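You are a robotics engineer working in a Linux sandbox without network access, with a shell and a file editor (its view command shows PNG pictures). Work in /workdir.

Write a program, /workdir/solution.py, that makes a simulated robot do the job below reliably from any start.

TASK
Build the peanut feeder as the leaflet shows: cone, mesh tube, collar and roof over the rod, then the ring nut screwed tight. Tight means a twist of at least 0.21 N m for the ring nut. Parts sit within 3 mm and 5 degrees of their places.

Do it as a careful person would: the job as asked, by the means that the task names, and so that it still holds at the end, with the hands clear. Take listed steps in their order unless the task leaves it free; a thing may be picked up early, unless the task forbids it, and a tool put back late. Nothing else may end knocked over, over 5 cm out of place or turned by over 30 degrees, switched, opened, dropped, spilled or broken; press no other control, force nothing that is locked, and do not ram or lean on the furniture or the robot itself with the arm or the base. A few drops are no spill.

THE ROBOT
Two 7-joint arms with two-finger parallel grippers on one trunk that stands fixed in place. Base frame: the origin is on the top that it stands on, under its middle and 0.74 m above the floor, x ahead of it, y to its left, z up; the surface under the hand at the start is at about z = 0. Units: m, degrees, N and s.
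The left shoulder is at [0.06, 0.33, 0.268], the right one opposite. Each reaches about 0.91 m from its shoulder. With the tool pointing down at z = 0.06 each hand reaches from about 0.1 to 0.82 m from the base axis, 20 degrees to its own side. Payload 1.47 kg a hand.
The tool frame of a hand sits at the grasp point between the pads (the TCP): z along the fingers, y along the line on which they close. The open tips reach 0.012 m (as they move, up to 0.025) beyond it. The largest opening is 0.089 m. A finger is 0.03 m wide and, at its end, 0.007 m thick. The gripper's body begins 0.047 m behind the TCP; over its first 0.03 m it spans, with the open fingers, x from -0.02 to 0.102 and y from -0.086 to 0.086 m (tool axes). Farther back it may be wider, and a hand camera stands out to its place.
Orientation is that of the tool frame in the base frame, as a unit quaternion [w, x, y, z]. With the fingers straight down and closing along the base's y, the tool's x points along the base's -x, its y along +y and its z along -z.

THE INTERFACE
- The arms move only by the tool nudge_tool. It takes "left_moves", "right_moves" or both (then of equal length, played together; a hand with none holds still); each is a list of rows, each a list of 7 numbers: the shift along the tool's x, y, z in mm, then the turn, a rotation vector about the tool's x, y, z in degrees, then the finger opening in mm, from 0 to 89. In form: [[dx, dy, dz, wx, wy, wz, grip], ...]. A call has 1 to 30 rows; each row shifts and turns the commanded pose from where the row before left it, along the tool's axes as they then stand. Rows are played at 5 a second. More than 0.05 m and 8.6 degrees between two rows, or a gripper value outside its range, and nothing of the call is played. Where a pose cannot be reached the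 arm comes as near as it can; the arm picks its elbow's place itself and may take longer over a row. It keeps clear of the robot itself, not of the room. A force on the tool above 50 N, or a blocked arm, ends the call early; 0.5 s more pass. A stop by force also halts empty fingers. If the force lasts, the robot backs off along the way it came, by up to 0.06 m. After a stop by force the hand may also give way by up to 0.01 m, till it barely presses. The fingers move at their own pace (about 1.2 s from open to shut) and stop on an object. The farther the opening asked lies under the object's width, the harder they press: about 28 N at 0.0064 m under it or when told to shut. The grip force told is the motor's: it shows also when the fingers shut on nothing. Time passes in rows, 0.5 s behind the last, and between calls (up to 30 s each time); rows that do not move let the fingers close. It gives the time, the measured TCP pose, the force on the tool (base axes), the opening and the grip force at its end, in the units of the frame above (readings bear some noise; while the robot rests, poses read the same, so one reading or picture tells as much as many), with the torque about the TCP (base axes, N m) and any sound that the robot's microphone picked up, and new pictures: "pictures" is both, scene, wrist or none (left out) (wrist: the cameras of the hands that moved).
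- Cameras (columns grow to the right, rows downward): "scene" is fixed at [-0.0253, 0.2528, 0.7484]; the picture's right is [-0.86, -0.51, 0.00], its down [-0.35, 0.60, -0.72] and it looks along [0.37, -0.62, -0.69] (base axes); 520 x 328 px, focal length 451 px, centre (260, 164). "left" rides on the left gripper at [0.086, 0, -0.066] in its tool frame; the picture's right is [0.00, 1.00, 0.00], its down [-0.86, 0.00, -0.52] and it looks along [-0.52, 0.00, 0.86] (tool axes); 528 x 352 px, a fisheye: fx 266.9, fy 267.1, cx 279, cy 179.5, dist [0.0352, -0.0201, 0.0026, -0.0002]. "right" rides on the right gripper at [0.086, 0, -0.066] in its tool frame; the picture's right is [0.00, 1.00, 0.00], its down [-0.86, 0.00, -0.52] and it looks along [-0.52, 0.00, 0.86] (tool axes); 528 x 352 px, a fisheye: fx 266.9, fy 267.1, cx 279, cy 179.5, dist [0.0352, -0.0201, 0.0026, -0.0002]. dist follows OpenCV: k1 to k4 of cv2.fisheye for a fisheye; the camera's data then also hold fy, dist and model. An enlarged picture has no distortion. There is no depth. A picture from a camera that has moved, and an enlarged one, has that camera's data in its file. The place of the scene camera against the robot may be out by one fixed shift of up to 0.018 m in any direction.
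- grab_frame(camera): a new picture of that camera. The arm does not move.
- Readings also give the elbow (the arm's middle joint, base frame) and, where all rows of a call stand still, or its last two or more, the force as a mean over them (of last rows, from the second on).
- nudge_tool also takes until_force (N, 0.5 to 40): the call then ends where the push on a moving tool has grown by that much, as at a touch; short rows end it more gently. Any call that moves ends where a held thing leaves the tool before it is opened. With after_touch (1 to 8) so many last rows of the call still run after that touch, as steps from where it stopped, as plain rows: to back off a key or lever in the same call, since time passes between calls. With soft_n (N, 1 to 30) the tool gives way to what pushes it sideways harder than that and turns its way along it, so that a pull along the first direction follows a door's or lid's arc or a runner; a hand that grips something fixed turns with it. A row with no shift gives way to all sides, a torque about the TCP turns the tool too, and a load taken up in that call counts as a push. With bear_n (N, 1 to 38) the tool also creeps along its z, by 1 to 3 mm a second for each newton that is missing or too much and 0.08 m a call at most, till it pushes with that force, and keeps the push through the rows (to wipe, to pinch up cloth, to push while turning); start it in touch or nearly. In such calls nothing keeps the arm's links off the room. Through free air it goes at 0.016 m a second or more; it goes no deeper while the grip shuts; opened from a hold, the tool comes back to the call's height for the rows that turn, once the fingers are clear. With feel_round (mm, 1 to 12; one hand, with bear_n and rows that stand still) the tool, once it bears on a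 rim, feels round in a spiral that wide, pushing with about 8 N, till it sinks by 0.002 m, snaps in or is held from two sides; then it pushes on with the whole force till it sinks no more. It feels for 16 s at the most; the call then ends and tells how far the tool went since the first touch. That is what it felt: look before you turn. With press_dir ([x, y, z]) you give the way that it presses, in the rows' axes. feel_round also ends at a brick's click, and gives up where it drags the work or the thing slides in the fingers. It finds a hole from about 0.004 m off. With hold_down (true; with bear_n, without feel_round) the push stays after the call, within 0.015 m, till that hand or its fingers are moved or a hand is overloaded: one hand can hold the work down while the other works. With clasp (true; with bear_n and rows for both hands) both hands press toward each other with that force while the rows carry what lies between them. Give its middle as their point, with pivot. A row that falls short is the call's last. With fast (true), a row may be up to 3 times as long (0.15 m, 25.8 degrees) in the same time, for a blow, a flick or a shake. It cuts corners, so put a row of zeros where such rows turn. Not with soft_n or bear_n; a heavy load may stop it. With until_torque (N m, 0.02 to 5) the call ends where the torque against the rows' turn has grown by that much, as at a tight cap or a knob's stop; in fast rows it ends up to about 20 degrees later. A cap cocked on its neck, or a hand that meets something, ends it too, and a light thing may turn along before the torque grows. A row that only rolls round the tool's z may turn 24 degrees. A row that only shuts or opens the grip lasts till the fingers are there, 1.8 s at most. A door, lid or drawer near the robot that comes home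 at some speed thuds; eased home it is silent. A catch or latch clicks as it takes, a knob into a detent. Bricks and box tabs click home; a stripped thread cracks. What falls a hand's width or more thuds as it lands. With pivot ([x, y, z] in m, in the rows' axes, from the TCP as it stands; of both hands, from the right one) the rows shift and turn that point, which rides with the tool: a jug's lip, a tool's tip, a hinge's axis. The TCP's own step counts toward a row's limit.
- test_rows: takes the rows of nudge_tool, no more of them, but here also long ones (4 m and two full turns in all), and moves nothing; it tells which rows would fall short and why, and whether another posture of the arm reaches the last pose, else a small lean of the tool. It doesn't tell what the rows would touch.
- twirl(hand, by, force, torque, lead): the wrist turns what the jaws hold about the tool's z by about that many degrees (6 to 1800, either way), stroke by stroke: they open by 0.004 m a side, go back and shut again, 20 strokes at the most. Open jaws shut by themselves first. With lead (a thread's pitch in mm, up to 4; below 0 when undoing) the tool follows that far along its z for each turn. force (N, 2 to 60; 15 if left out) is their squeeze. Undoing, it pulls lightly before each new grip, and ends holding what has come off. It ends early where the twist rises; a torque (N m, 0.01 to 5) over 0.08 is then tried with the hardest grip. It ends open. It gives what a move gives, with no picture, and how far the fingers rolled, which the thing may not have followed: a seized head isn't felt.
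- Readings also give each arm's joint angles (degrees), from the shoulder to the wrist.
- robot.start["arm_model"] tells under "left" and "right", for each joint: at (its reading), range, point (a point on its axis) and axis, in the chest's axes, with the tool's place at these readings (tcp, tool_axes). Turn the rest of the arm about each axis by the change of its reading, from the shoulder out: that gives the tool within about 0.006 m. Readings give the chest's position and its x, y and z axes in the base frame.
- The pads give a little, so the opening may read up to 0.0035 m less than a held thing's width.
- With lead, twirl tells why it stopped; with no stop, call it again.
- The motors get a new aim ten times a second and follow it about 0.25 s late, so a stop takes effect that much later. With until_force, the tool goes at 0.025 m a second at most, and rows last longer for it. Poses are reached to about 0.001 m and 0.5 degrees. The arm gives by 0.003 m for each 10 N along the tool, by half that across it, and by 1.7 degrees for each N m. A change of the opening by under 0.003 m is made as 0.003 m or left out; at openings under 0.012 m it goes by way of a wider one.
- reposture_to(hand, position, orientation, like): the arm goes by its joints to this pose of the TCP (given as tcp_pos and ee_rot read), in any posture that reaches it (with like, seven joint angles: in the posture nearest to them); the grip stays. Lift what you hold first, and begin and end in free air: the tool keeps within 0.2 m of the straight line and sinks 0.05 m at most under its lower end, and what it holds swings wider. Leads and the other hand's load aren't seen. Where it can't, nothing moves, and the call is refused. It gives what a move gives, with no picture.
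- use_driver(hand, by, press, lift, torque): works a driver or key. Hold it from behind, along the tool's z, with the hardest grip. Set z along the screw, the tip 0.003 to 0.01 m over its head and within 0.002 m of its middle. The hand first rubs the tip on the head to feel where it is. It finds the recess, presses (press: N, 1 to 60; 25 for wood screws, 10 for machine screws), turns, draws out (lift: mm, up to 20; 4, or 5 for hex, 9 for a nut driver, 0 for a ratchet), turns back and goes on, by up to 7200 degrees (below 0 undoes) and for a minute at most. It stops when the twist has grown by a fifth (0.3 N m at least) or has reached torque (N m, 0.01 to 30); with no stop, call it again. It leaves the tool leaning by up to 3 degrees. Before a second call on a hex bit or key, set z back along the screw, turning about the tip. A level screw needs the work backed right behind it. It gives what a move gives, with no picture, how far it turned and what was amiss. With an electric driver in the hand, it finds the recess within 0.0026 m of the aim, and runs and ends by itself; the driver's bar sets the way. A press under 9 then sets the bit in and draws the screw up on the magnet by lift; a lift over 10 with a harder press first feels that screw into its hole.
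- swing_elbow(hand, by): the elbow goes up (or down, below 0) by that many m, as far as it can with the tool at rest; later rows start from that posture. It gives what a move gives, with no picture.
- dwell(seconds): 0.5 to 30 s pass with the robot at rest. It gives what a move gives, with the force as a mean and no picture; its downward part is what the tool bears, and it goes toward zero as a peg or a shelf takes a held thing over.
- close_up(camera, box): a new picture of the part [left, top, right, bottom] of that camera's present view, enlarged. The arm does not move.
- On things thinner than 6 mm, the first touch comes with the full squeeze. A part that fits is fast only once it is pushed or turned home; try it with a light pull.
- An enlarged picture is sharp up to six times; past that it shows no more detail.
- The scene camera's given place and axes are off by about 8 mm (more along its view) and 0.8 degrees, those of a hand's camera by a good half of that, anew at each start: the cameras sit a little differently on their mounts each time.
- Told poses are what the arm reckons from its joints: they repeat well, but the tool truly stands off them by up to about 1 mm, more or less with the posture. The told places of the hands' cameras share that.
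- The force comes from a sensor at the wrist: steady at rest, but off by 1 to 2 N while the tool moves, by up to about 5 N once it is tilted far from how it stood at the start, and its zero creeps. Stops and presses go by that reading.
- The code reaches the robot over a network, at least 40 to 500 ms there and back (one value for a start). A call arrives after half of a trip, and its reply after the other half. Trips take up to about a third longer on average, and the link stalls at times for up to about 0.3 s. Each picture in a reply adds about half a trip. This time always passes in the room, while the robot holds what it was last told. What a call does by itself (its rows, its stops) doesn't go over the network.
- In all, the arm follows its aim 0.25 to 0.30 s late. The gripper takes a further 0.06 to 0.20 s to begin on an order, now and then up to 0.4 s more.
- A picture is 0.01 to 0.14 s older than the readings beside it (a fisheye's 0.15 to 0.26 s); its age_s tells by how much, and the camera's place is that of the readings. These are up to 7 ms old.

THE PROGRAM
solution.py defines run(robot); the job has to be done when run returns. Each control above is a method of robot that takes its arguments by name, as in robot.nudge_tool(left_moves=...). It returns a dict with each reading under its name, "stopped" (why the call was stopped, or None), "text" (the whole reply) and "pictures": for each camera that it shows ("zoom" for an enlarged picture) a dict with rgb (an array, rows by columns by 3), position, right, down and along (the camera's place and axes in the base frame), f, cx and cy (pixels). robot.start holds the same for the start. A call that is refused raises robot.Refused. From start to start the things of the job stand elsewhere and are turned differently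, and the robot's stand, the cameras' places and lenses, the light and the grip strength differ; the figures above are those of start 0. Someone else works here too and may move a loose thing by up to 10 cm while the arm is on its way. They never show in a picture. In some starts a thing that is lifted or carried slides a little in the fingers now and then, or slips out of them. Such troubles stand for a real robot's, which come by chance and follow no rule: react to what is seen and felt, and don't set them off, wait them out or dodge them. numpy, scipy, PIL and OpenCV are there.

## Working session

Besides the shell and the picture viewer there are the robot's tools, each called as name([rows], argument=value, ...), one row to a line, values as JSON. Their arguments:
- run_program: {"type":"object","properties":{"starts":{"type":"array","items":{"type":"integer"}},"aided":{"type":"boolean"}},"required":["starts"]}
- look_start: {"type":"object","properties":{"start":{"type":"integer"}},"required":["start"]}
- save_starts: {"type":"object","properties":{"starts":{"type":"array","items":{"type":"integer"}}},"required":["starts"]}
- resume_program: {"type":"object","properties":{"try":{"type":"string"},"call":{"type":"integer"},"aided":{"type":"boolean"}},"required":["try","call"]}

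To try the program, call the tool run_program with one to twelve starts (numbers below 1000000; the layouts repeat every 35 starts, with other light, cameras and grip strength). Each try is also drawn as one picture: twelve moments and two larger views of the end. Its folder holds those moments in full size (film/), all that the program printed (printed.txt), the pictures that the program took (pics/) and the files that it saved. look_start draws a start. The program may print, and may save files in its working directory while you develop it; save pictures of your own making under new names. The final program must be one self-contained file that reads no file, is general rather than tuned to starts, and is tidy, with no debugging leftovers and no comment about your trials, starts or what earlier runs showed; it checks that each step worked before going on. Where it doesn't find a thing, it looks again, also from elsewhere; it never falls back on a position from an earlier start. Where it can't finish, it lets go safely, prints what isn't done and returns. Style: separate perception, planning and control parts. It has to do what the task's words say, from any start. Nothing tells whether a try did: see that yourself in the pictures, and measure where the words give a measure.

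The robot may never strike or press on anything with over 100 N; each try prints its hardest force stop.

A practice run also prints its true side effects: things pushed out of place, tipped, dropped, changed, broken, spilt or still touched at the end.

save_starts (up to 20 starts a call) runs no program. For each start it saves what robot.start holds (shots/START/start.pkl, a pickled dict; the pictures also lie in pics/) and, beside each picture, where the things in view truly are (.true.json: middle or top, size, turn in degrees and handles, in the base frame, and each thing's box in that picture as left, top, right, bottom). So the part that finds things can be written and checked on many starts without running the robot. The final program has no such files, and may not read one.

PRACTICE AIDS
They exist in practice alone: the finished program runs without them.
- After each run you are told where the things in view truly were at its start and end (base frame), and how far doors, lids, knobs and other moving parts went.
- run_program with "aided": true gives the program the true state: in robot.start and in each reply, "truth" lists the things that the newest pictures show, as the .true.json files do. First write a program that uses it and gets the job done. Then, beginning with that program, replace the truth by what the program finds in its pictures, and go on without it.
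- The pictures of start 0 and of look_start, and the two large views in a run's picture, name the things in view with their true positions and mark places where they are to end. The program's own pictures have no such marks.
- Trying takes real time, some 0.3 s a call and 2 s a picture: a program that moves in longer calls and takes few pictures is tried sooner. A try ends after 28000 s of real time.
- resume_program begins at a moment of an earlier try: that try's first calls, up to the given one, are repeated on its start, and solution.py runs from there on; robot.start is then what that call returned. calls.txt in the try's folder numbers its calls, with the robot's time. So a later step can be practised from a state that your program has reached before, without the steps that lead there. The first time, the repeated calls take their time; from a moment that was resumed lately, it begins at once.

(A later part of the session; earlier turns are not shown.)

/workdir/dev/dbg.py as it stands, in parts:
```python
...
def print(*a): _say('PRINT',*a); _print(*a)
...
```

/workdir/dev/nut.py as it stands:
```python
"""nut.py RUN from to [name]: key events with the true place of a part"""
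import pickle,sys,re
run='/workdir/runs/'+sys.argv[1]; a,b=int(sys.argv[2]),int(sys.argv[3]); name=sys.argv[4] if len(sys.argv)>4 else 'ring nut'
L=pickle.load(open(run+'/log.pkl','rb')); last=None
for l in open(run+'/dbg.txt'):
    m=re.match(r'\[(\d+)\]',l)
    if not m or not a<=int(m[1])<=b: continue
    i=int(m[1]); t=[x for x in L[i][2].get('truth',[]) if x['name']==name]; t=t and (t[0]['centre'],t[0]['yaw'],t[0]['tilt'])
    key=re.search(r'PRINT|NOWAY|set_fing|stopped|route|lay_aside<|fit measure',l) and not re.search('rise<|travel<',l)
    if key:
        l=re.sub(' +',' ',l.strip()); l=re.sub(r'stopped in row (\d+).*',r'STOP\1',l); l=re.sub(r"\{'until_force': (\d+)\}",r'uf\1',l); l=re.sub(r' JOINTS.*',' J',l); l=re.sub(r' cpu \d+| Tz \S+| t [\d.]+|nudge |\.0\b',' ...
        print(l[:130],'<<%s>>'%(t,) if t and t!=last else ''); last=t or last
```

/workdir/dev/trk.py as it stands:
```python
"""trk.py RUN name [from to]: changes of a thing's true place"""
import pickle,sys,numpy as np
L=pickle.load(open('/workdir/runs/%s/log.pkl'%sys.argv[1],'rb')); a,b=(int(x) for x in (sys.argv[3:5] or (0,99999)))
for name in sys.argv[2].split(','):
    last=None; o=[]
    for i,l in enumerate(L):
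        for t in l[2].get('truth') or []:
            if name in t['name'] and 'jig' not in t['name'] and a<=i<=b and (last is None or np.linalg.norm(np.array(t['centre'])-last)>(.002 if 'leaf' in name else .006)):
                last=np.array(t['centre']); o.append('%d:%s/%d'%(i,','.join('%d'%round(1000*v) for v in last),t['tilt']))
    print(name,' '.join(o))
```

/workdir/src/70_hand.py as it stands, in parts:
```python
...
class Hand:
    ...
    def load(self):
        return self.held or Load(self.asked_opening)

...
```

```bash
cd /workdir && python3 dev/trk.py 043_start75 tube,dish 160 1200; grep " room " runs/043_start75/dbg.txt | head -2; awk -F'[][]' '$2>=176 && $2<=215' runs/043_start75/dbg.txt | grep -v "arrived\|repos" | grep -v "match 0.[0-3]" | cut -c1-190 | head -30; cat src/35_table.py | sed -n 1,80p
```

```text
tube 160:408,-292,301/79 160:423,-606,12/0 161:374,-193,30/92 161:423,-606,12/0 162:374,-191,28/90 162:423,-606,12/0 163:374,-191,28/90 163:423,-606,12/0 164:374,-191,28/90 164:423,-606,12/0 165:374,-191,28/90 165:423,-606,12/0 166:374,-191,28/90 166:423,-606,12/0 167:374,-191,28/90 167:423,-606,12/0 168:374,-191,28/90 168:423,-606,12/0 169:374,-191,28/90 169:423,-606,12/0 170:374,-191,28/90 170:423,-606,12/0 171:374,-191,28/90 171:423,-606,12/0 172:374,-191,28/90 172:423,-606,12/0 173:374,-191,28/90 173:423,-606,12/0 174:374,-191,215/90 174:423,-606,12/0 175:421,-500,243/140 175:423,-606,12/0 176:524,-428,28/90 176:423,-606,12/0 177:521,-428,28/90 177:423,-606,12/0 178:521,-428,28/90 178:423,-606,12/0 179:521,-428,28/90 179:423,-606,12/0 180:521,-428,28/90 180:423,-606,12/0 181:521,-428,28/90 181:423,-606,12/0 182:521,-428,28/90 182:423,-606,12/0 183:521,-428,28/90 183:423,-606,12/0 184:521,-428,28/90 184:423,-606,12/0 185:521,-428,28/90 185:423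,-606,12/0 186:521,-428,28/90 186:423,-606,12/0 187:521,-358,27/90 187:423,-606,12/0 188:521,-358,27/90 188:423,-606,12/0 189:521,-358,27/90 189:423,-606,12/0 190:521,-358,27/90 190:423,-606,12/0 191:521,-358,27/90 191:423,-606,12/0 192:521,-358,27/90 192:423,-606,12/0 193:521,-358,27/90 193:423,-606,12/0 194:521,-358,27/90 194:423,-606,12/0 195:521,-358,27/90 195:423,-606,12/0 196:521,-358,27/90 196:423,-606,12/0 197:521,-358,27/90 197:423,-606,12/0 198:521,-358,27/90 198:423,-606,12/0 199:521,-430,27/90 199:423,-606,12/0 200:521,-430,27/90 200:423,-606,12/0 201:521,-430,27/90 201:423,-606,12/0 202:521,-430,27/90 202:423,-606,12/0 203:521,-430,27/90 203:423,-606,12/0 204:521,-430,27/90 204:423,-606,12/0 205:521,-430,27/90 205:423,-606,12/0 206:521,-430,27/90 206:423,-606,12/0 207:521,-430,27/90 207:423,-606,12/0 208:521,-430,27/90 208:423,-606,12/0 209:521,-430,27/90 209:423,-606,12/0 210:521,-430,27/90 210:423,-606,12/0 211:518,-358,27/90 211:423,-606,12/0 212:518,-358,27/90 212:423,-606,12/0 213:518,-358,27/90 213:423,-606,12/0 214:518,-358,27/90 214:423,-606,12/0 215:518,-358,27/90 215:423,-606,12/0 216:518,-358,27/90 216:423,-606,12/0 217:518,-358,27/90 217:423,-606,12/0 218:518,-358,27/90 218:423,-606,12/0 219:518,-358,27/90 219:423,-606,12/0 220:518,-358,27/90 220:423,-606,12/0 221:518,-358,27/90 221:423,-606,12/0 222:518,-358,27/90 222:423,-606,12/0 223:518,-358,27/90 223:423,-606,12/0 224:518,-358,27/90 224:423,-606,12/0 225:518,-358,27/90 225:423,-606,12/0 226:518,-358,27/90 226:423,-606,12/0 227:518,-358,27/90 227:423,-606,12/0 228:518,-358,27/90 228:423,-606,12/0 229:518,-358,27/90 229:423,-606,12/0 230:518,-358,27/90 230:423,-606,12/0 231:518,-358,27/90 231:423,-606,12/0 232:518,-358,27/90 232:423,-606,12/0 233:518,-358,27/90 233:423,-606,12/0 234:518,-358,27/90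 234:423,-606,12/0 235:518,-358,27/90 235:423,-606,12/0 236:518,-358,27/90 236:423,-606,12/0 237:518,-358,27/90 237:423,-606,12/0 238:518,-358,27/90 238:423,-606,12/0 239:518,-358,27/90 239:423,-606,12/0 240:518,-358,27/90 240:423,-606,12/0 241:518,-358,27/90 241:423,-606,12/0 242:518,-358,27/90 242:423,-606,12/0 243:518,-358,27/90 243:423,-606,12/0 244:513,-429,27/90 244:423,-606,12/0 245:513,-429,27/90 245:423,-606,12/0 246:513,-429,27/90 246:423,-606,12/0 247:513,-429,27/90 247:423,-606,12/0 248:513,-429,27/90 248:423,-606,12/0 249:513,-429,27/90 249:423,-606,12/0 250:513,-429,27/90 250:423,-606,12/0 251:513,-429,27/90 251:423,-606,12/0 252:513,-429,27/90 252:423,-606,12/0 253:513,-429,27/90 253:423,-606,12/0 254:513,-429,27/90 254:423,-606,12/0 255:513,-429,27/90 255:423,-606,12/0 256:513,-429,27/90 256:423,-606,12/0 257:513,-429,27/90 257:423,-606,12/0 258:513,-429,27/90 258:423,-606,12/0 259:513,-429,27/90 259:423,-606,12/0 260:513,-429,27/90 260:423,-606,12/0 261:513,-429,27/90 261:423,-606,12/0 262:513,-429,27/90 262:423,-606,12/0 263:513,-429,27/90 263:423,-606,12/0 264:513,-429,27/90 264:423,-606,12/0 265:513,-429,27/90 265:423,-606,12/0 266:513,-429,27/90 266:423,-606,12/0 267:513,-429,27/90 267:423,-606,12/0 268:513,-429,27/90 268:423,-606,12/0 269:513,-429,27/90 269:423,-606,12/0 270:513,-429,27/90 270:423,-606,12/0 271:513,-429,27/90 271:423,-606,12/0 272:513,-429,27/90 272:423,-606,12/0 273:513,-429,27/90 273:423,-606,12/0 274:513,-429,27/90 274:423,-606,12/0 275:513,-429,27/90 275:423,-606,12/0 276:513,-429,27/90 276:423,-606,12/0 277:513,-429,27/90 277:423,-606,12/0 278:513,-429,27/90 278:423,-606,12/0 279:513,-429,27/90 279:423,-606,12/0 280:513,-429,27/90 280:423,-606,12/0 281:513,-429,27/90 281:423,-606,12/0 282:513,-429,27/90 282:423,-606,12/0 283:513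,-429,27/90 283:423,-606,12/0 284:513,-429,27/90 284:423,-606,12/0 285:513,-429,27/90 285:423,-606,12/0 286:513,-429,27/90 286:423,-606,12/0 287:513,-429,27/90 287:423,-606,12/0 288:513,-429,27/90 288:423,-606,12/0 289:513,-429,27/90 289:423,-606,12/0 290:513,-429,27/90 290:423,-606,12/0 291:513,-429,27/90 291:423,-606,12/0 292:513,-429,27/90 292:423,-606,12/0 293:513,-429,27/90 293:423,-606,12/0 294:513,-429,27/90 294:423,-606,12/0 295:513,-429,27/90 295:423,-606,12/0 296:513,-429,27/90 296:423,-606,12/0 297:513,-429,27/90 297:423,-606,12/0 298:513,-429,27/90 298:423,-606,12/0 299:513,-429,27/90 299:423,-606,12/0 300:513,-429,27/90 300:423,-606,12/0 301:513,-429,27/90 301:423,-606,12/0 302:513,-429,27/90 302:423,-606,12/0 303:513,-429,27/90 303:423,-606,12/0 304:513,-429,27/90 304:423,-606,12/0 305:513,-429,27/90 305:423,-606,12/0 306:513,-429,27/90 306:423,-606,12/0 307:513,-429,27/90 307:423,-606,12/0 308:513,-429,27/90 308:423,-606,12/0 309:513,-429,27/90 309:423,-606,12/0 310:513,-429,27/90 310:423,-606,12/0 311:513,-429,27/90 311:423,-606,12/0 312:513,-429,27/90 312:423,-606,12/0 313:513,-429,27/90 313:423,-606,12/0 314:513,-429,27/90 314:423,-606,12/0 315:513,-429,27/90 315:423,-606,12/0 316:513,-429,27/90 316:423,-606,12/0 317:513,-429,27/90 317:423,-606,12/0 318:513,-429,27/90 318:423,-606,12/0 319:513,-429,27/90 319:423,-606,12/0 320:513,-429,27/90 320:423,-606,12/0 321:513,-429,27/90 321:423,-606,12/0 322:513,-429,27/90 322:423,-606,12/0 323:513,-429,27/90 323:423,-606,12/0 324:513,-429,27/90 324:423,-606,12/0 325:513,-429,27/90 325:423,-606,12/0 326:513,-429,27/90 326:423,-606,12/0 327:513,-429,27/90 327:423,-606,12/0 328:513,-429,27/90 328:423,-606,12/0 329:513,-429,27/90 329:423,-606,12/0 330:513,-429,27/90 330:423,-606,12/0 331:513,-429,27/90 331:423,-606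,12/0 332:513,-429,27/90 332:423,-606,12/0 333:513,-429,27/90 333:423,-606,12/0 334:513,-429,27/90 334:423,-606,12/0 335:513,-429,27/90 335:423,-606,12/0 336:513,-429,27/90 336:423,-606,12/0 337:513,-429,27/90 337:423,-606,12/0 338:513,-429,27/90 338:423,-606,12/0 339:513,-429,27/90 339:423,-606,12/0 340:513,-429,27/90 340:423,-606,12/0 341:513,-429,27/90 341:423,-606,12/0 342:513,-429,27/90 342:423,-606,12/0 343:513,-429,27/90 343:423,-606,12/0 344:513,-429,27/90 344:423,-606,12/0 345:513,-429,27/90 345:423,-606,12/0 346:513,-429,27/90 346:423,-606,12/0 347:513,-429,27/90 347:423,-606,12/0 348:513,-429,27/90 348:423,-606,12/0 349:513,-429,27/90 349:423,-606,12/0 350:513,-429,27/90 350:423,-606,12/0 351:513,-429,27/90 351:423,-606,12/0 352:513,-429,27/90 352:423,-606,12/0 353:513,-429,27/90 353:423,-606,12/0 354:513,-429,27/90 354:423,-606,12/0 355:513,-429,27/90 355:423,-606,12/0 356:513,-429,27/90 356:423,-606,12/0 357:513,-429,27/90 357:423,-606,12/0 358:513,-429,27/90 358:423,-606,12/0 359:513,-429,27/90 359:423,-606,12/0 360:513,-429,27/90 360:423,-606,12/0 361:513,-429,27/90 361:423,-606,12/0 362:513,-429,27/90 362:423,-606,12/0 363:513,-429,27/90 363:423,-606,12/0 364:513,-429,27/90 364:423,-606,12/0 365:513,-429,27/90 365:423,-606,12/0 366:513,-429,27/90 366:423,-606,12/0 367:513,-429,27/90 367:423,-606,12/0 368:513,-429,27/90 368:423,-606,12/0 369:513,-429,27/90 369:423,-606,12/0 370:513,-429,27/90 370:423,-606,12/0 371:513,-429,27/90 371:423,-606,12/0 372:513,-429,27/90 372:423,-606,12/0 373:513,-429,27/90 373:423,-606,12/0 374:513,-429,27/90 374:423,-606,12/0 375:513,-429,27/90 375:423,-606,12/0 376:513,-429,27/90 376:423,-606,12/0 377:513,-429,27/90 377:423,-606,12/0 378:513,-429,27/90 378:423,-606,12/0 379:513,-429,27/90 379:423,-606,12/0 380:513,-429,27/90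 380:423,-606,12/0 381:513,-429,27/90 381:423,-606,12/0 382:513,-429,27/90 382:423,-606,12/0 383:513,-429,27/90 383:423,-606,12/0 384:513,-429,27/90 384:423,-606,12/0 385:513,-429,27/90 385:423,-606,12/0 386:513,-429,27/90 386:423,-606,12/0 387:513,-429,27/90 387:423,-606,12/0 388:513,-429,27/90 388:423,-606,12/0 389:513,-429,27/90 389:423,-606,12/0 390:513,-429,27/90 390:423,-606,12/0 391:513,-429,27/90 391:423,-606,12/0 392:513,-429,27/90 392:423,-606,12/0 393:513,-429,27/90 393:423,-606,12/0 394:513,-429,27/90 394:423,-606,12/0 395:513,-429,27/90 395:423,-606,12/0 396:513,-429,27/90 396:423,-606,12/0 397:513,-429,27/90 397:423,-606,12/0 398:513,-429,27/90 398:423,-606,12/0 399:513,-429,27/90 399:423,-606,12/0 400:513,-429,27/90 400:423,-606,12/0 401:513,-429,27/90 401:423,-606,12/0 402:513,-429,27/90 402:423,-606,12/0 403:513,-429,27/90 403:423,-606,12/0 404:513,-429,27/90 404:423,-606,12/0 405:513,-429,27/90 405:423,-606,12/0 406:513,-429,27/90 406:423,-606,12/0 407:513,-429,27/90 407:423,-606,12/0 408:513,-429,27/90 408:423,-606,12/0 409:513,-429,27/90 409:423,-606,12/0 410:513,-429,27/90 410:423,-606,12/0 411:513,-429,27/90 411:423,-606,12/0 412:513,-429,27/90 412:423,-606,12/0 413:513,-429,27/90 413:423,-606,12/0 414:513,-429,27/90 414:423,-606,12/0 415:513,-429,27/90 415:423,-606,12/0 416:513,-429,27/90 416:423,-606,12/0 417:513,-429,27/90 417:423,-606,12/0 418:513,-429,27/90 418:423,-606,12/0 419:513,-429,27/90 419:423,-606,12/0 420:513,-429,27/90 420:423,-606,12/0 421:513,-429,27/90 421:423,-606,12/0 422:513,-429,27/90 422:423,-606,12/0 423:513,-429,27/90 423:423,-606,12/0 424:513,-429,27/90 424:423,-606,12/0 425:513,-429,27/90 425:423,-606,12/0 426:513,-429,27/90 426:423,-606,12/0 427:513,-429,27/90 427:423,-606,12/0 428:513,-429,27/90 428:423,-606,12/0 429:513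,-429,27/90 429:423,-606,12/0 430:513,-429,27/90 430:423,-606,12/0 431:513,-429,27/90 431:423,-606,12/0 432:513,-429,27/90 432:423,-606,12/0 433:513,-429,27/90 433:423,-606,12/0 434:513,-429,27/90 434:423,-606,12/0 435:513,-429,27/90 435:423,-606,12/0 436:513,-429,27/90 436:423,-606,12/0 437:513,-429,27/90 437:423,-606,12/0 438:513,-429,27/90 438:423,-606,12/0 439:513,-429,27/90 439:423,-606,12/0 440:513,-429,27/90 440:423,-606,12/0 441:513,-429,27/90 441:423,-606,12/0 442:513,-429,27/90 442:423,-606,12/0 443:513,-429,27/90 443:423,-606,12/0 444:513,-429,27/90 444:423,-606,12/0 445:513,-429,27/90 445:423,-606,12/0 446:513,-429,27/90 446:423,-606,12/0 447:513,-429,27/90 447:423,-606,12/0 448:513,-429,27/90 448:423,-606,12/0 449:513,-429,27/90 449:423,-606,12/0 450:513,-429,27/90 450:423,-606,12/0 451:513,-429,27/90 451:423,-606,12/0 452:513,-429,27/90 452:423,-606,12/0 453:513,-429,27/90 453:423,-606,12/0 454:513,-429,27/90 454:423,-606,12/0 455:513,-429,27/90 455:423,-606,12/0 456:513,-429,27/90 456:423,-606,12/0 457:513,-429,27/90 457:423,-606,12/0 458:513,-429,27/90 458:423,-606,12/0 459:513,-429,27/90 459:423,-606,12/0 460:513,-429,27/90 460:423,-606,12/0 461:513,-429,27/90 461:423,-606,12/0 462:513,-429,27/90 462:423,-606,12/0 463:513,-429,27/90 463:423,-606,12/0 464:513,-429,27/90 464:423,-606,12/0 465:513,-429,27/90 465:423,-606,12/0 466:513,-429,27/90 466:423,-606,12/0 467:513,-429,27/90 467:423,-606,12/0 468:513,-429,27/90 468:423,-606,12/0 469:513,-429,27/90 469:423,-606,12/0 470:513,-429,27/90 470:423,-606,12/0 471:513,-429,27/90 471:423,-606,12/0 472:513,-429,27/90 472:423,-606,12/0 473:513,-429,27/90 473:423,-606,12/0 474:513,-429,27/90 474:423,-606,12/0 475:513,-429,27/90 475:423,-606,12/0 476:513,-429,27/90 476:423,-606,12/0 477:513,-429,27/90 477:423,-606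,12/0 478:513,-429,27/90 478:423,-606,12/0 479:513,-429,27/90 479:423,-606,12/0 480:513,-429,27/90 480:423,-606,12/0 481:513,-429,27/90 481:423,-606,12/0 482:513,-429,27/90 482:423,-606,12/0 483:513,-429,27/90 483:423,-606,12/0 484:513,-429,27/90 484:423,-606,12/0 485:513,-429,27/90 485:423,-606,12/0 486:513,-429,27/90 486:423,-606,12/0 487:513,-429,27/90 487:423,-606,12/0 488:513,-429,27/90 488:423,-606,12/0 489:513,-429,27/90 489:423,-606,12/0 490:513,-429,27/90 490:423,-606,12/0 491:513,-429,27/90 491:423,-606,12/0 492:513,-429,27/90 492:423,-606,12/0 493:513,-429,27/90 493:423,-606,12/0 494:513,-429,27/90 494:423,-606,12/0 495:513,-429,27/90 495:423,-606,12/0 496:513,-429,27/90 496:423,-606,12/0 497:513,-429,27/90 497:423,-606,12/0 498:513,-429,27/90 498:423,-606,12/0 499:513,-429,27/90 499:423,-606,12/0 500:513,-429,27/90 500:423,-606,12/0 501:513,-429,27/90 501:423,-606,12/0 502:513,-429,27/90 502:423,-606,12/0 503:513,-429,27/90 503:423,-606,12/0 504:513,-429,27/90 504:423,-606,12/0 505:513,-429,27/90 505:423,-606,12/0 506:513,-429,27/90 506:423,-606,12/0 507:513,-429,27/90 507:423,-606,12/0 508:513,-429,27/90 508:423,-606,12/0 509:513,-429,27/90 509:423,-606,12/0 510:513,-429,27/90 510:423,-606,12/0 511:513,-429,27/90 511:423,-606,12/0 512:513,-429,27/90 512:423,-606,12/0 513:513,-429,27/90 513:423,-606,12/0 514:513,-429,27/90 514:423,-606,12/0 515:513,-429,27/90 515:423,-606,12/0
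dish 160:401,-400,79/0 231:363,-465,79/0 264:309,-519,80/0 285:363,-466,80/0 306:310,-519,79/0 327:362,-465,79/0 348:310,-519,80/0 369:348,-453,80/0 390:311,-518,80/0 418:350,-452,80/0 439:345,-461,84/7 440:349,-453,79/0 460:344,-462,84/8 461:349,-453,79/0 482:312,-518,80/0 503:350,-452,79/0
[11] room -0.748 0.75 [([0.535, -0.305], 1), ([0.54, 0.255], 0)]
[17] room -0.748 0.74 [([0.535, -0.295], 2), ([0.545, 0.26], 0)]
[176]    nudge set_fingers<release<_drop 1  t 440.4 p [420.9, -524.7, 289.3] F [-0.2, -0.3, 0.4] Tz 0.0 w 71.2  ['heard: thud']
[176] PRINT Trying again to put on the mesh tube: DROP the mesh tube slipped.
[176] route to [405.0, -495.0, 308.0, -25.0, 0.0, 0.0] cost 0.0 min 0.0 total 0.1  cpu 112
[177]    nudge travel<view<find 14  t 444.1 p [405.2, -495.0, 307.2] F [-0.3, 0.2, 0.2] Tz 0.01 w 71.2  
[179] fit <lambda> mesh tube [521.3, -373.9, 27.3] match 0.58 err [0.7, -0.9, -0.6] tilt 89.9/90
[179] fit <lambda> mesh tube [522.1, -484.0, 27.4] match 0.60 err [0.7, -1.0, -0.6] tilt 90.0/90
[179] NOWAY from [  0.405  -0.495   0.307 -25.182  -0.087   0.137] [  4. -21. -25. 123.  -9.  77.   8.] min cost 346.6 [   0.521   -0.306    0.19  -269.554   25.       0.   ]
[179] route to [505.0, -428.0, 308.0, -12.0, 0.0, 0.0] cost 0.0 min 0.0 total 0.0  cpu 127
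[180]    nudge travel<view<find 7  t 461.8 p [504.8, -428.2, 307.3] F [-0.4, -0.2, 0.0] Tz 0.0 w 76.4  
[182] fit <lambda> mesh tube [521.4, -373.5, 27.4] match 0.65 err [0.7, -0.5, -0.8] tilt 90.2/90
[182] fit <lambda> mesh tube [519.2, -389.9, 19.1] match 0.41 err [9.5, 0.7, 29.8] tilt 45.3/90
[182] fit <lambda> mesh tube [522.1, -483.5, 27.1] match 0.65 err [0.7, -0.5, -0.8] tilt 89.8/90
[182] fit <lambda> mesh tube [517.8, -453.9, 12.9] match 0.43 err [10.6, -3.8, 33.3] tilt 28.2/90
[182] route to [522.0, -503.0, 194.0, -90.0, 0.0, 0.0] cost 10.0 min 9.9 total 10.7  cpu 134
[183]    nudge travel<sweep<fetch 15  t 473.1 p [523.2, -502.4, 194.0] F [-0.5, 0.2, 0.3] Tz 0.0 w 0.0  
[185]    nudge go<sweep<fetch 25 {'until_force': 8} t 478.8 p [520.6, -503.2, 74.6] F [-0.5, -0.2, 0.1] Tz 0.01 w 0.0  
[186]    nudge sweep<fetch<put_on 4 {'until_force': 5} t 480.2 p [521.6, -501.7, 68.2] F [-0.1, 0.4, 0.1] Tz 0.0 w 0.0  
[187]    nudge sweep<fetch<put_on 15 {'until_force': 10} t 483.9 p [521.8, -428.3, 67.9] F [-0.4, 0.0, 0.2] Tz 0.0 w 0.0  
[188]    nudge rise<travel<view 7  t 486.1 p [521.7, -428.5, 194.8] F [-0.2, 0.1, -0.1] Tz 0.0 w 0.0  
[188] route to [505.0, -427.0, 308.0, -12.0, 0.0, 0.0] cost 0.0 min 0.0 total 0.1  cpu 134
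[189]    nudge travel<view<find 15  t 490.0 p [505.1, -427.0, 307.1] F [-0.4, 0.0, 0.1] Tz 0.0 w 0.0  
[191] fit <lambda> mesh tube [521.9, -303.6, 27.6] match 0.62 err [1.0, -0.6, 0.5] tilt 90.1/90
[191] fit <lambda> mesh tube [522.1, -413.6, 27.3] match 0.63 err [1.0, -0.6, 0.5] tilt 89.9/90
[191] fit <lambda> mesh tube [520.5, -313.9, 22.1] match 0.42 err [7.8, -1.8, 24.2] tilt 58.0/90
[191] NOWAY from [  0.505  -0.427   0.307 -11.934  -0.126  -0.102] [ 14.  -5. -25. 109.  -2.  76.   2.] min cost 346.5 [  0.522  -0.481   0.19  -89.882  25.      0.   ]
[191] route to [505.0, -360.0, 308.0, -4.0, 0.0, 0.0] cost 0.0 min 0.0 total 0.0  cpu 144
[192]    nudge travel<view<find 5  t 503.0 p [505.3, -359.3, 308.0] F [-0.5, 0.2, 0.1] Tz 0.0 w 76.4  
[194] fit <lambda> mesh tube [521.5, -303.6, 27.3] match 0.58 err [0.6, -0.6, 0.2] tilt 90.1/90
[194] fit <lambda> mesh tube [521.7, -413.6, 27.1] match 0.58 err [0.6, -0.6, 0.2] tilt 89.9/90
[194] route to [522.0, -285.0, 194.0, -90.0, 0.0, 0.0] cost 9.9 min 9.9 total 10.9  cpu 149


# ----------------------------------------------------------------------------------------------
# Perception: the table and what stands round it
# ----------------------------------------------------------------------------------------------

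CELL = 0.005
GRID_X, GRID_Y = np.arange(-0.1, 0.9, CELL), np.arange(-1.1, 0.5, CELL)
GRID = np.stack(np.broadcast_arrays(GRID_X[:, None], GRID_Y[None], 0.0), axis=-1)


def from_above(pictures, material):
    """Per picture, maps of the table's plane: where it shows the material, and where it shows at all."""
    uvs = [picture.project(GRID) for picture in pictures]
    seen = np.array([picture.sample(picture.free, uv) for picture, uv in zip(pictures, uvs)])
    return seen * np.array([p.sample(p.material(material), uv) for p, uv in zip(pictures, uvs)]), seen


def table_edge(wood, seen, positions, plausible):
    """Where the wood begins along the maps' second axis, or None."""
    amount, share = wood.sum(axis=0) * CELL, wood.sum(axis=0) / (seen.sum(axis=0) + 0.2)
    before = np.repeat([1 / 6, 0], 6)
    rise = np.correlate(amount, before[::-1] - before, "same") * (1 - np.correlate(share, before, "same")) ** 2
    best = np.argmax(rise * plausible)
    return positions[best - 1:best + 1].mean() if rise[best] > 0.04 else None


def right_edge(pictures):
    wood, seen = (m.max(axis=0)[(GRID_X > 0) & (GRID_X < 0.55)] for m in from_above(pictures, "wood"))
    return table_edge(wood, seen, GRID_Y, (GRID_Y < -0.4) & (GRID_Y > -1.05))


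def bare_table(pictures):
    """The map of the largest patch of wood."""
    wood = (from_above(pictures, "wood")[0].max(axis=0) > 0.6).astype(np.uint8)
    _, patches, sizes, _ = cv2.connectedComponentsWithStats(cv2.morphologyEx(wood, cv2.MORPH_OPEN, np.ones((3, 3))))
    return patches == 1 + np.argmax(sizes[1:, cv2.CC_STAT_AREA])


def front_edge(bare):
    return GRID_X[np.flatnonzero(bare.sum(axis=1) * CELL > 0.04)[-1]]


@dataclass
class Leaflet:
    """A standing leaflet: `foot` is the middle of its lower edge, with x pointing into it."""
    foot: Frame
    half_width: float = 0.215
    HEIGHT, SLOPE = 0.27, np.radians(25)

    def distance(self, points):
        x, y, z = np.moveaxis(self.foot.inner(points), -1, 0)
        gaps = np.stack([z * np.sin(self.SLOPE) - x * np.cos(self.SLOPE), np.abs(y) - self.half_width, z - self.HEIGHT])
        return np.linalg.norm(np.maximum(gaps, 0), axis=0) + np.minimum(gaps.max(axis=0), 0)


def find_leaflets(pictures, front):
    """Leaflets show as a straight edge with wood before it and paper behind it."""
    wood = from_above(pictures, "wood")[0].max(axis=0)
    paper = from_above(pictures, "paper")[0].max(axis=0) * (1 - wood)
    edge = np.roll(wood, 2, axis=0) * np.roll(cv2.dilate(paper, np.ones((3, 1))), -2, axis=0)
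    edge *= ramp(np.roll(cv2.blur(wood, (1, 16)), -9, axis=0), 0.5, 0.2)
    edge *= ((GRID_X > 0.37) & (GRID_X < front - 0.04))[:, None]
    turns, reach = np.arange(-16, 17), int(Leaflet.half_width / CELL)
    line = np.zeros((2 * reach + 1, 2 * reach + 1), np.float32)
    line[reach] = 1 / len(line)
    scores, leaflets = [], []
    for angle in turns:
        turned = cv2.warpAffine(line, cv2.getRotationMatrix2D((reach, reach), float(angle), 1), line.shape)
        shown, crossed = (cv2.filter2D(m, -1, turned, borderType=cv2.BORDER_CONSTANT)
                          for m in (edge, np.roll(wood, -4, axis=0)))
        scores.append((shown > 0.2) * (shown - crossed))
    scores = np.array(scores)
    while scores.max() > 0.15:
        k, i, j = np.unravel_index(scores.argmax(), scores.shape)
        leaflets.append(Leaflet(Frame(GRID[i, j] - [CELL, 0, 0], turn(turns[k] * UP))))
        scores[:, :, np.abs(GRID_Y - GRID_Y[j]) < 1.8 * Leaflet.half_width] = 0
    return leaflets
```

```bash
cd /workdir && sed -i "s/if name in t\['name'\] and 'jig' not in t\['name'\]/if t['name'].endswith(name) and 'jig' not in t['name']/" dev/trk.py && awk -F'[][]' '$2>=447 && $2<=475' runs/043_start71/dbg.txt | grep "fit\|PRINT\|set_f" | cut -c1-150 | head -20; python3 dev/trk.py 043_start86 leaflet | cut -c1-300;  python3 dev/nut.py 043_start86 142 262 "feeder cone" | grep -v "^.....\? route\|lower<" | cut -c1-150 | head -40
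```

```text
[447] fit <lambda> dish [294.7, -368.6, 0.1] match 0.79 err [0.4, 0.3, 0.1] tilt 0.2/0
[454] fit measure_over_rod mesh tube [295.4, -371.3, 188.4] match 0.69 err [-0.3, -1.1, 0.4] tilt 1.5/179
[454] fit measure_over_rod dish [294.7, -368.6, 0.0] match 0.00 err [0.7, 0.4, 0.0] tilt 0.0/0
[454] PRINT Trying again to put on the mesh tube: the rod does not show where it should.
[457] fit <lambda> dish [294.8, -368.8, 0.1] match 0.80 err [0.6, 0.0, 0.1] tilt 0.2/0
[461] fit measure_over_rod mesh tube [291.2, -373.8, 187.9] match 0.65 err [0.3, -1.1, 0.8] tilt 3.5/177
[461] fit measure_over_rod dish [294.8, -368.8, 0.0] match 0.00 err [0.8, 0.2, 0.0] tilt 0.0/0
[461] PRINT Trying again to put on the mesh tube: the rod does not show where it should.
[467]    nudge set_fingers<release<lay_aside 1  t 1356.4 p [383.7, -132.4, 108.9] F [-1.2, 2.2, 0.5] Tz 0.01 w 70.8  
[471] fit <lambda> mesh tube [366.9, 67.1, -0.1] match 0.02 err [-0.3, 169.4, -0.1] tilt 0.4/180
[471] fit <lambda> mesh tube [354.2, 129.5, 28.3] match 0.03 err [-15.6, 176.6, -27.7] tilt 91.1/180
[471] fit <lambda> mesh tube [339.0, 79.3, 12.8] match 0.07 err [-22.5, 156.0, 6.4] tilt 28.0/180
[471] fit <lambda> mesh tube [326.1, 69.3, 12.3] match 0.47 err [-21.5, 154.6, 6.0] tilt 27.7/180
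[471] fit <lambda> mesh tube [350.3, 110.8, 23.3] match 0.07 err [-7.2, 166.4, -3.8] tilt 59.4/180
[471] fit <lambda> mesh tube [359.1, 99.1, 18.7] match 0.05 err [-14.1, 163.2, 3.1] tilt 44.3/180
[471] fit <lambda> mesh tube [351.9, 22.3, 25.3] match 0.04 err [-15.0, 179.3, -27.5] tilt 87.7/180
[471] fit <lambda> mesh tube [304.8, 22.8, 26.9] match 0.03 err [-34.2, 172.2, -27.5] tilt 89.4/180
[471] fit <lambda> mesh tube [359.3, 117.4, 25.2] match 0.03 err [-37.3, 173.1, -27.5] tilt 87.6/180
[471] fit <lambda> mesh tube [323.7, 43.9, 11.6] match 0.10 err [-22.3, 157.2, 6.1] tilt 25.8/180
[471] fit <lambda> mesh tube [301.8, 26.6, 26.4] match 0.04 err [-26.1, 164.6, -14.5] tilt 75.2/180
leaflet 0:606,-193,133/0 768:609,-194,133/0
[142] set_fingers<release<_drop 1 p [330.5,-193.3,310.6] F [-0.4,0.1,0] w 33.6 ['heard: thud'] <<([0.475, -0.12, 0.015], -33.0, 115)>>
[142] PRINT Trying again to put on the cone: DROP the cone slipped. 
[147] NOWAY from [ 0.411 -0.131 0.304 29.657 -0.147 0.554] [ 38. -15. -8. 120. -2. 75. 1.] min cost 346.1 [ 0.401 -0.307 0.191 67. 
[154] sweep<fetch<put_on 3 uf5 p [478.2,-96.9,64.3] F [-0.3,0.1,0.6] w 0 STOP3 
[155] sweep<fetch<put_on 16 uf10 p [478.7,-114.8,67.6] F [-0.4,0.4,0.2] w 0 STOP6 <<([0.477, -0.125, 0.016], -34.0, 121)>>
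[159] NOWAY from [ 0.468 -0.131 0.303 26.488 -0.138 0.085] [ 31. -5. -5. 110. -0. 75. -0.] min cost 345.8 [ 0.403 -0.312 0.191 67. 
[166] sweep<fetch<put_on 3 uf5 p [480.3,-139.7,63.6] F [0,-0.2,0.7] w 0 STOP3 
[167] sweep<fetch<put_on 16 uf10 p [482.7,-107.4,67.9] F [-0.1,-0.1,0] w 0 STOP9 
[171] NOWAY from [ 0.47 -0.135 0.305 25.878 0.026 -0.112] [ 32. -5. -6. 110. -1. 75. 0.] min cost 345.8 [ 0.403 -0.312 0.191 67.62 
[178] sweep<fetch<put_on 3 uf5 p [479.9,-101.8,64] F [-0.1,0,0.4] w 0 STOP3 
[179] sweep<fetch<put_on 15 uf10 p [479.3,-124.8,67.2] F [-0.6,0.6,1.4] w 0 STOP7 <<([0.479, -0.13, 0.016], -34.0, 120)>>
[183] NOWAY from [ 0.47 -0.135 0.303 25.766 -0.112 -0.026] [ 30. -5. -5. 110. -0. 75. -0.] min cost 345.4 [ 0.407 -0.317 0.191 67. 
[206] set_fingers<pick<fetch 1 p [468,-170.3,44.4] F [-0.4,0.2,0] w 44.4 <<([0.465, -0.169, 0.017], -44.0, 180)>>
[214] set_fingers<release<lay_aside 1 p [314.7,-70.8,37.6] F [-0.5,0.5,0.3] w 60.3 <<([0.317, -0.059, 0.014], 31.0, 113)>>
[215] PRINT Trying again to put on the cone: no grip on the cone reaches the rod. 
[227] set_fingers<pick<fetch 1 p [314.8,-70.2,33.4] F [-0.6,0.1,0.4] w 42.3 <<([0.317, -0.059, 0.014], 30.0, 113)>>
[234] set_fingers<release<lay_aside 1 p [249.9,-27.3,27.8] F [-0.5,0.3,0.1] w 58.8 <<([0.248, -0.022, 0.017], -52.0, 0)>>
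[247] set_fingers<pick<fetch 1 p [253.5,-21.5,47.7] F [-0.4,0.3,0.8] w 16.8 <<([0.248, -0.023, 0.017], -52.0, 0)>>
[256] fit measure_over_rod cone [359.8,-352.7,187.4] match 0.86 err [-0.2,-0.9,-0.1] tilt 0.6/1 <<([0.36, -0.352, 0.204], 173.0, 1)>>
[256] fit measure_over_rod dish [361,-352.2,-0.2] match 0.80 err [-0.1,-2.1,-0.2] tilt 0.1/0 
```

```bash
cd /workdir && awk -F'[][]' '$2>=432 && $2<=461' runs/043_start71/dbg.txt | grep "route" | cut -c1-90; python3 - <<'EOF'
import glob,re
# lean of the hand at each measure_over_rod against the feeder's match
rows=[]
for f in sorted(glob.glob('/workdir/runs/0[34]*/dbg.txt')):
    lean=None; part=None
    for l in open(f):
        m=re.search(r'route to (\[[^]]*\])',l)
        if m: lean=eval(m[1])[4]
        m=re.search(r'fit measure_over_rod ([a-z ]+) \[.*match (\S+)',l)
        if m and m[1]!='dish': part=m[1]
        elif m: rows.append((part,lean,float(m[2])))
for p in ('cone','mesh tube','collar','roof','ring nut'):
    d={}
    for q,l,m in rows:
        if q==p: d.setdefault(int(round(l/10)*10),[]).append(m)
    print(p,' '.join('%d:%.2f(%d)'%(k,min(v),len(v)) for k,v in sorted(d.items())))
EOF
cat src/40_search.py
```

```text
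[434] route to [371.0, -475.0, 188.0, -160.0, -8.0, 0.0] cost 2.2 min 1.8 total 2.9  cpu 4
[444] route to [313.0, -363.0, 259.0, -159.0, 0.0, 0.0] cost 0.0 min 0.0 total 0.0  cpu 42
[447] route to [300.0, -359.0, 288.0, -120.0, -98.0, 0.0] cost 0.0 min 0.0 total 1.9 JOINT
[454] route to [306.0, -353.0, 259.0, -120.0, 0.0, 0.0] cost 0.0 min 0.0 total 0.3  cpu 43
[457] route to [300.0, -359.0, 288.0, -120.0, -97.0, -1.0] cost 0.0 min 0.0 total 0.1  cpu
[461] route to [384.0, -133.0, 287.0, -60.0, -70.0, 0.0] cost 4.8 min 4.8 total 6.6  cpu 4
cone 30:0.79(1) 40:0.65(41) 50:0.77(1)
mesh tube -100:0.00(3) -90:0.00(2) -80:0.40(2) -60:0.49(3) 20:0.51(38) 40:0.73(1)
collar 0:0.74(2) 10:0.69(21) 20:0.70(3) 30:0.78(6) 40:0.73(5) 50:0.78(1)
roof 0:0.56(11) 10:0.59(20) 20:0.59(5) 30:0.71(2)
ring nut -110:0.42(8) -100:0.45(7) -90:0.49(17) -80:0.91(2) -70:0.85(1)


# ----------------------------------------------------------------------------------------------
# Perception: spotting parts on the table
# ----------------------------------------------------------------------------------------------

def shares(picture, points, materials):
    """For each row of points: the share that is in view, and the shares of those that show each material."""
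    uv = picture.project(points)
    seen = picture.sample(picture.free, uv)
    return [seen.mean(axis=1)] + [(seen * picture.sample(picture.material(name), uv)).sum(axis=1) / (seen.sum(axis=1) + 1e-6)
                                  for name in materials]


def spot(picture, layers, spots, tilts, crowded):
    """Scored places for a thing above the `spots`, best first.

    It has its colour, and wood round it; where it may be `crowded`, other colours round it count too.
    """
    shape = layers[0][0]
    inside = np.vstack([layer.skin(-0.003, 12) + height * UP for layer, height in layers if layer is not ROD])
    directions = circle(1.0, UP, 24) + np.resize([0.02, -0.02], 24)[:, None] * UP
    found = []
    for tilt in tilts:
        core = shape.lying(tilt, 0).outer(inside)
        skin = shape.lying(tilt, 0).outer(shape.skin())
        halo = skin[np.argmax(directions @ skin.T, axis=1)] + 0.007 * directions
        likely = spots[shares(picture, spots[:, None] + core[::5], [shape.material])[1] > 0.1]
        for yaw in range(0, 360, 15) if tilt % 180 or shape is NUT else [0]:
            R = turn(yaw * UP)
            seen, wood, own = shares(picture, likely[:, None] + core @ R.T, ["wood", shape.material])
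            seen_round, wood_round, own_round = shares(picture, likely[:, None] + halo @ R.T, ["wood", shape.material])
            apart = np.maximum(wood_round, crowded * (0.7 - own_round))
            score = (1 - wood) * ramp(own, 0.05, 0.25 if shape is DISH else 0.7) * apart
            score *= ramp(np.minimum(seen, seen_round), 0.2, 0.75)
            found.append(np.column_stack([score, likely, np.tile([tilt, yaw], (len(likely), 1))]))
    found = np.vstack(found)
    while len(found):
        score, *middle, tilt, yaw = found[np.argmax(found[:, 0])]
        yield score, shape.lying(tilt, yaw).shifted(middle)
        found = found[np.linalg.norm(found[:, 1:4] - middle, axis=1) > shape.reach]


def shows_mesh(picture, place):
    """Whether most of the tube's wall, at this place, looks like mesh."""
    uv = picture.project(place.outer(circle(TUBE.radius, UP, 24)[:, None] + np.outer(np.linspace(0.015, 0.095, 9), UP)))
    seen = picture.sample(picture.free, uv)
    return np.sum(seen * picture.sample(picture.mesh(place.p), uv)) > 0.65 * seen.sum()


def silhouette(picture, shape, place, scale):
    """A mask of the body in the picture, shrunk by `scale`."""
    mask = np.zeros(np.round(scale * picture.lens.size[::-1]).astype(int), np.float32)

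    def pixels(points):
        return np.round(8 * scale * np.clip(picture.project(place.outer(points)), -1e4, 1e4)).astype(np.int32)

    rims = [pixels(circle(r, UP, 24) + z * UP) for r, z in shape.profile]
    for a, b in zip(rims, rims[1:]):
        cv2.fillConvexPoly(mask, cv2.convexHull(np.vstack([a, b])), 1.0, shift=3)
    for middle, axis, radius, wire in shape.rings:
        thickness = max(round(2 * wire * scale / picture.pixel_size(place.p)), 1)
        cv2.polylines(mask, [pixels(circle(radius, axis, 24) + middle)], True, 1.0, thickness, shift=3)
    return mask


def tumbled(picture, shape, middle):
    """Some places, unlike each other, in which a part lying near `middle` would cover most of its colour."""
    eye, scale, reach = picture.camera.p, min(picture.pixel_size(middle) / 0.0007, 1.0), 30
    own = picture.mesh(middle) if shape is TUBE else picture.material(shape.material)
    own = cv2.morphologyEx(own, cv2.MORPH_CLOSE, np.ones((int(3 / scale),) * 2))
    evidence = cv2.resize((own - 0.4) * picture.free, np.round(scale * picture.lens.size).astype(int), interpolation=cv2.INTER_AREA)
    evidence, found = np.pad(evidence, reach), []
    tilts = {*shape.rests, *range(0, 91 if shape is TUBE else 181, 15)}
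    for tilt, roll in itertools.product(tilts, range(0, 180, 30) if shape is NUT else [0]):
        for yaw in range(0, 360, 15) if tilt % 180 else [0]:
            place = shape.lying(tilt, yaw, roll)
            seen_at = eye + (middle - eye) * (place.outer(shape.middle)[2] - eye[2]) / (middle - eye)[2]
            place = place.shifted(seen_at * [1, 1, 0])
            _, cover, _, best = cv2.minMaxLoc(cv2.matchTemplate(evidence, silhouette(picture, shape, place, scale), cv2.TM_CCORR))
            slopes = scale * (picture.project(seen_at + 0.001 * np.eye(3)[:2]) - picture.project(seen_at)) / 0.001
            shift = np.linalg.solve(slopes.T, np.subtract(best, reach))
            found.append((cover * (1.05 if tilt in shape.rests and tilt * roll == 0 else 1), tilt, place.shifted([*shift, 0])))
    found.sort(key=lambda entry: -entry[0])
    places = [next(place for _, tilt, place in found if tilt == rest) for rest in shape.rests]
    for *_, place in found:
        if all(angle_between(place.R[:, 2], other.R[:, 2]) > 20 or shape is NUT and abs(place.R[:, 0] @ other.R[:, 0]) < 0.9
               for other in places):
            places.append(place)
            if len(places) == 12:
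                break
    return places


def best_turned(picture, shape, place):
    """The place turned about its axis, and shifted a little, so that the shape covers most of its colour."""
    places = [place @ Frame(np.array([x, y, 0]), turn(yaw * UP))
              for yaw in range(0, 180, 10) for x, y in itertools.product((-0.002, 0, 0.002), repeat=2)]
    points = np.array([p.outer(shape.skin(-0.0015)) for p in places])
    return places[np.argmax(shares(picture, points, [shape.material])[1])]
```

```bash
cd /workdir && sed -n 1,200p src/30_fit.py | grep -n "match\|def \|class " | head -50; python3 dev/trk.py 032_start22 nut,dish 500 700 | cut -c1-300; awk -F'[][]' '$2>=508 && $2<=560' runs/032_start22/dbg.txt | grep "fit\|PRINT\|NOWAY" | grep -v "match 0.[0-3]" | cut -c1-150 | head -20; ls runs/032_start22/pics | tail -3
```

```text
8:class Thing:
12:    `match` (0 to 1) tells how well every picture bears out the silhouette that it shows best.
19:    match: float = 0.0
22:    def matches(self):
23:        return self.match > self.layers[0][0].GOOD_MATCH
25:    def bodies(self):
29:def visible_outline(picture, shape, place, fellows, others):
34:    def uncovered(bodies):
43:def find_edges(picture, material, uv, normals, outer, reach, pixel):
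52:    def sample(image, across, along=0):
72:class Edges:
80:    def pixels(self, tolerance):
83:    def support(self, guesses, tolerance):
87:    def worth(self, guesses, tolerance):
90:    def equations(self, guesses, tolerance):
97:    def settle(self, guesses, tolerance):
105:class Fit:
112:    def __init__(self, things, pictures, mount, certainty, obstacles=()):
122:    def picture_columns(self, k):
125:    def thing_columns(self, k):
130:    def new_mount(self):
134:    def new_certainty(self):
137:    def apply(self):
144:    def sightings(self, reach):
170:    def run(self, reach, shifts=()):
177:        matches = np.zeros((len(self.pictures), len(self.things)))
193:            matches[j, k] = max(matches[j, k], support.sum() / max(len(support), 20) * ramp(share, 0.1, 0.25))
194:        for thing, match in zip(self.things, matches.min(axis=0)):
195:            thing.match = match
nut 500:386,-419,7/104 506:416,-342,201/104 507:211,-195,19/109
dish 500:190,-228,79/0
[508] PRINT Trying again to put on the ring nut: the ring nut slipped out of the fingers.
[515] fit <lambda> ring nut [224.8, -201.7, 19.1] match 0.53 err [-3.4, 2.3, -3.6] tilt 103.9/105 yaw -136/-137.0
[515] fit <lambda> ring nut [219.6, -202.0, 14.5] match 0.46 err [-8.6, 2.1, -8.0] tilt 103.2/105 yaw -123/-137.0
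[515] fit <lambda> ring nut [209.4, -202.0, 4.8] match 0.40 err [4.3, 2.6, 3.3] tilt 32.3/105 yaw -152/-137.0
[515] NOWAY from [ 0.472 -0.204  0.299 16.969 11.686  0.235] [  7.   0.  10. 103.   0.  88.   0.] min cost 328.7 [   0.372   -0.196    0.192 -180.    
[515] PRINT Trying again to put on the ring nut: no room for the arm.
[515] PRINT Stopped: could not put on the ring nut. Not done: put on the ring nut, tighten the nut.
570_right.png
571_zoom.json
571_zoom.png
```

```bash
cd /workdir && sed -n 105,197p src/30_fit.py; ls runs/032_start22/pics | grep -E "^(50[89]|51[0-9])_.*png" | tr '\n' ' '; python3 - <<'EOF'
import pickle,cv2,numpy as np
L=pickle.load(open('/workdir/runs/032_start22/log.pkl','rb'))
ims=[(i,list(l[2]['pictures'].values())[0]['rgb']) for i,l in enumerate(L) if 508<=i<=516 and l[0] in('grab_frame','close_up')]
print([(i,m.shape) for i,m in ims])
T=[cv2.resize(m,(int(m.shape[1]*400/m.shape[0]),400)) for i,m in ims[-2:]]
cv2.imwrite('/workdir/dev/a.png',np.hstack(T)[...,::-1])
EOF
```

```text
class Fit:
    """Moves things and the camera's mount till their outlines lie on the pictures' edges.

    Unknowns: the mount (6); for each picture the arm's error (3) and a bias of its edges (1);
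    for each thing its place (6). Turns are in radians here.
    """

    def __init__(self, things, pictures, mount, certainty, obstacles=()):
        self.things, self.pictures, self.mount, self.obstacles = things, pictures, mount, list(obstacles)
        self.first_places = [thing.place for thing in things]
        doubts = np.concatenate([np.ones(6)] + [[4e-4] * 3 + [0.25]] * len(pictures)
                                + [np.array(thing.doubt) * np.repeat([1, np.pi / 180], 3) + 1e-6 for thing in things])
        self.prior = np.diag(doubts ** -2.0)
        self.prior[:6, :6] = certainty
        self.x = np.zeros(len(doubts))
        self.information, self.score = self.prior, 0.0

    def picture_columns(self, k):
        return slice(6 + 4 * k, 10 + 4 * k)

    def thing_columns(self, k):
        first = 6 + 4 * len(self.pictures) + 6 * k
        return slice(first, first + 6)

    @property
    def new_mount(self):
        return self.mount @ Frame(self.x[:3], turn(np.degrees(self.x[3:6])))

    @property
    def new_certainty(self):
        return np.linalg.inv(np.linalg.inv(self.information)[:6, :6])

    def apply(self):
        for k, picture in enumerate(self.pictures):
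            picture.camera = (picture.told @ self.new_mount).shifted(self.x[self.picture_columns(k)][:3])
        for k, (thing, first) in enumerate(zip(self.things, self.first_places)):
            shift, spin = self.x[self.thing_columns(k)].reshape(2, 3) @ thing.axes.T
            thing.place = Frame(first.p + shift, turn(np.degrees(spin)) @ first.R)

    def sightings(self, reach):
        """For each outline in each picture: linear equations for its points, and the edges near them."""
        bodies = [(k, shape, frame) for k, thing in enumerate(self.things) for shape, frame in thing.bodies()]
        for (j, picture), (k, shape, frame) in itertools.product(enumerate(self.pictures), bodies):
            thing, camera = self.things[k], picture.camera
            if thing.measured and shape not in thing.measured:
                continue
            fellows = [(s, f) for i, s, f in bodies if i == k and f is not frame]
            others = [(s, f) for i, s, f in bodies if i != k] + self.obstacles
            points, outward, outer, share = visible_outline(picture, shape, frame, fellows, others)
            if len(points) < 10:
                continue
            uv = picture.project(points)
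            normals = unit(picture.project(points + 1e-4 * outward) - uv)
            pixel = picture.pixel_size(frame.p)
            offsets, clear = find_edges(picture, shape.material, uv, normals, outer, reach, pixel)
            slope = np.stack([np.sum((picture.project(points + 1e-5 * e) - uv) * normals, axis=1) / 1e-5
                              for e in np.eye(3)], axis=1)
            A = np.zeros((len(points), len(self.x)))
            A[:, :6] = -np.hstack([slope @ camera.R, np.cross(points - camera.p, slope) @ camera.R])
            A[:, self.thing_columns(k)] = np.hstack([slope @ thing.axes, np.cross(points - thing.place.p, slope) @ thing.axes])
            A[:, self.picture_columns(j)][:, :3] = -slope
            offsets = offsets + (A @ self.x)[:, None]
            A[:, self.picture_columns(j)][:, 3] = outer
            yield (A, offsets, clear, np.full(len(points), pixel)), (j, k, share, outer)

    def run(self, reach, shifts=()):
        """Search widely, from many first guesses, and then twice more close to the best.

        `shifts` tells, where that is known, how to move each picture's camera so that the outlines fit.
        """
        for k, shift in enumerate(shifts):
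            self.x[self.picture_columns(k)][:3] = shift
        matches = np.zeros((len(self.pictures), len(self.things)))
        drawn = np.random.default_rng(0).multivariate_normal(self.x, np.linalg.inv(self.prior), 800, method="cholesky")
        for guesses in (drawn, drawn[:0], drawn[:0]):
            self.apply()
            found = list(self.sightings(reach))
            if not found:
                break
            edges = Edges(*map(np.concatenate, zip(*(rows for rows, _ in found))), self.prior)
            guesses = np.vstack([edges.settle(guesses, 0.08 * reach), edges.settle(self.x[None], 0.25 * reach)])
            worth = edges.worth(guesses, 0)
            self.x, self.score = guesses[np.argmax(worth)], worth.max() / len(edges.offsets)
            self.information = edges.equations(self.x[None], 0)[0][0]
            reach = max(reach / 4, 0.0015)
        for rows, (j, k, share, outer) in found:
            A, offsets, clear, pixel_sizes = rows
            support = Edges(A, offsets, ramp(clear, 0, 0.5), pixel_sizes, self.prior).support(self.x, 5e-4).max(axis=1)[outer]
            matches[j, k] = max(matches[j, k], support.sum() / max(len(support), 20) * ramp(share, 0.1, 0.25))
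        for thing, match in zip(self.things, matches.min(axis=0)):
            thing.match = match
        self.apply()
        return self
511_right.png 512_zoom.png 515_right.png 517_zoom.png [(510, (352, 528, 3)), (511, (528, 528, 3)), (512, (528, 528, 3)), (514, (352, 528, 3)), (515, (528, 528, 3))]
```

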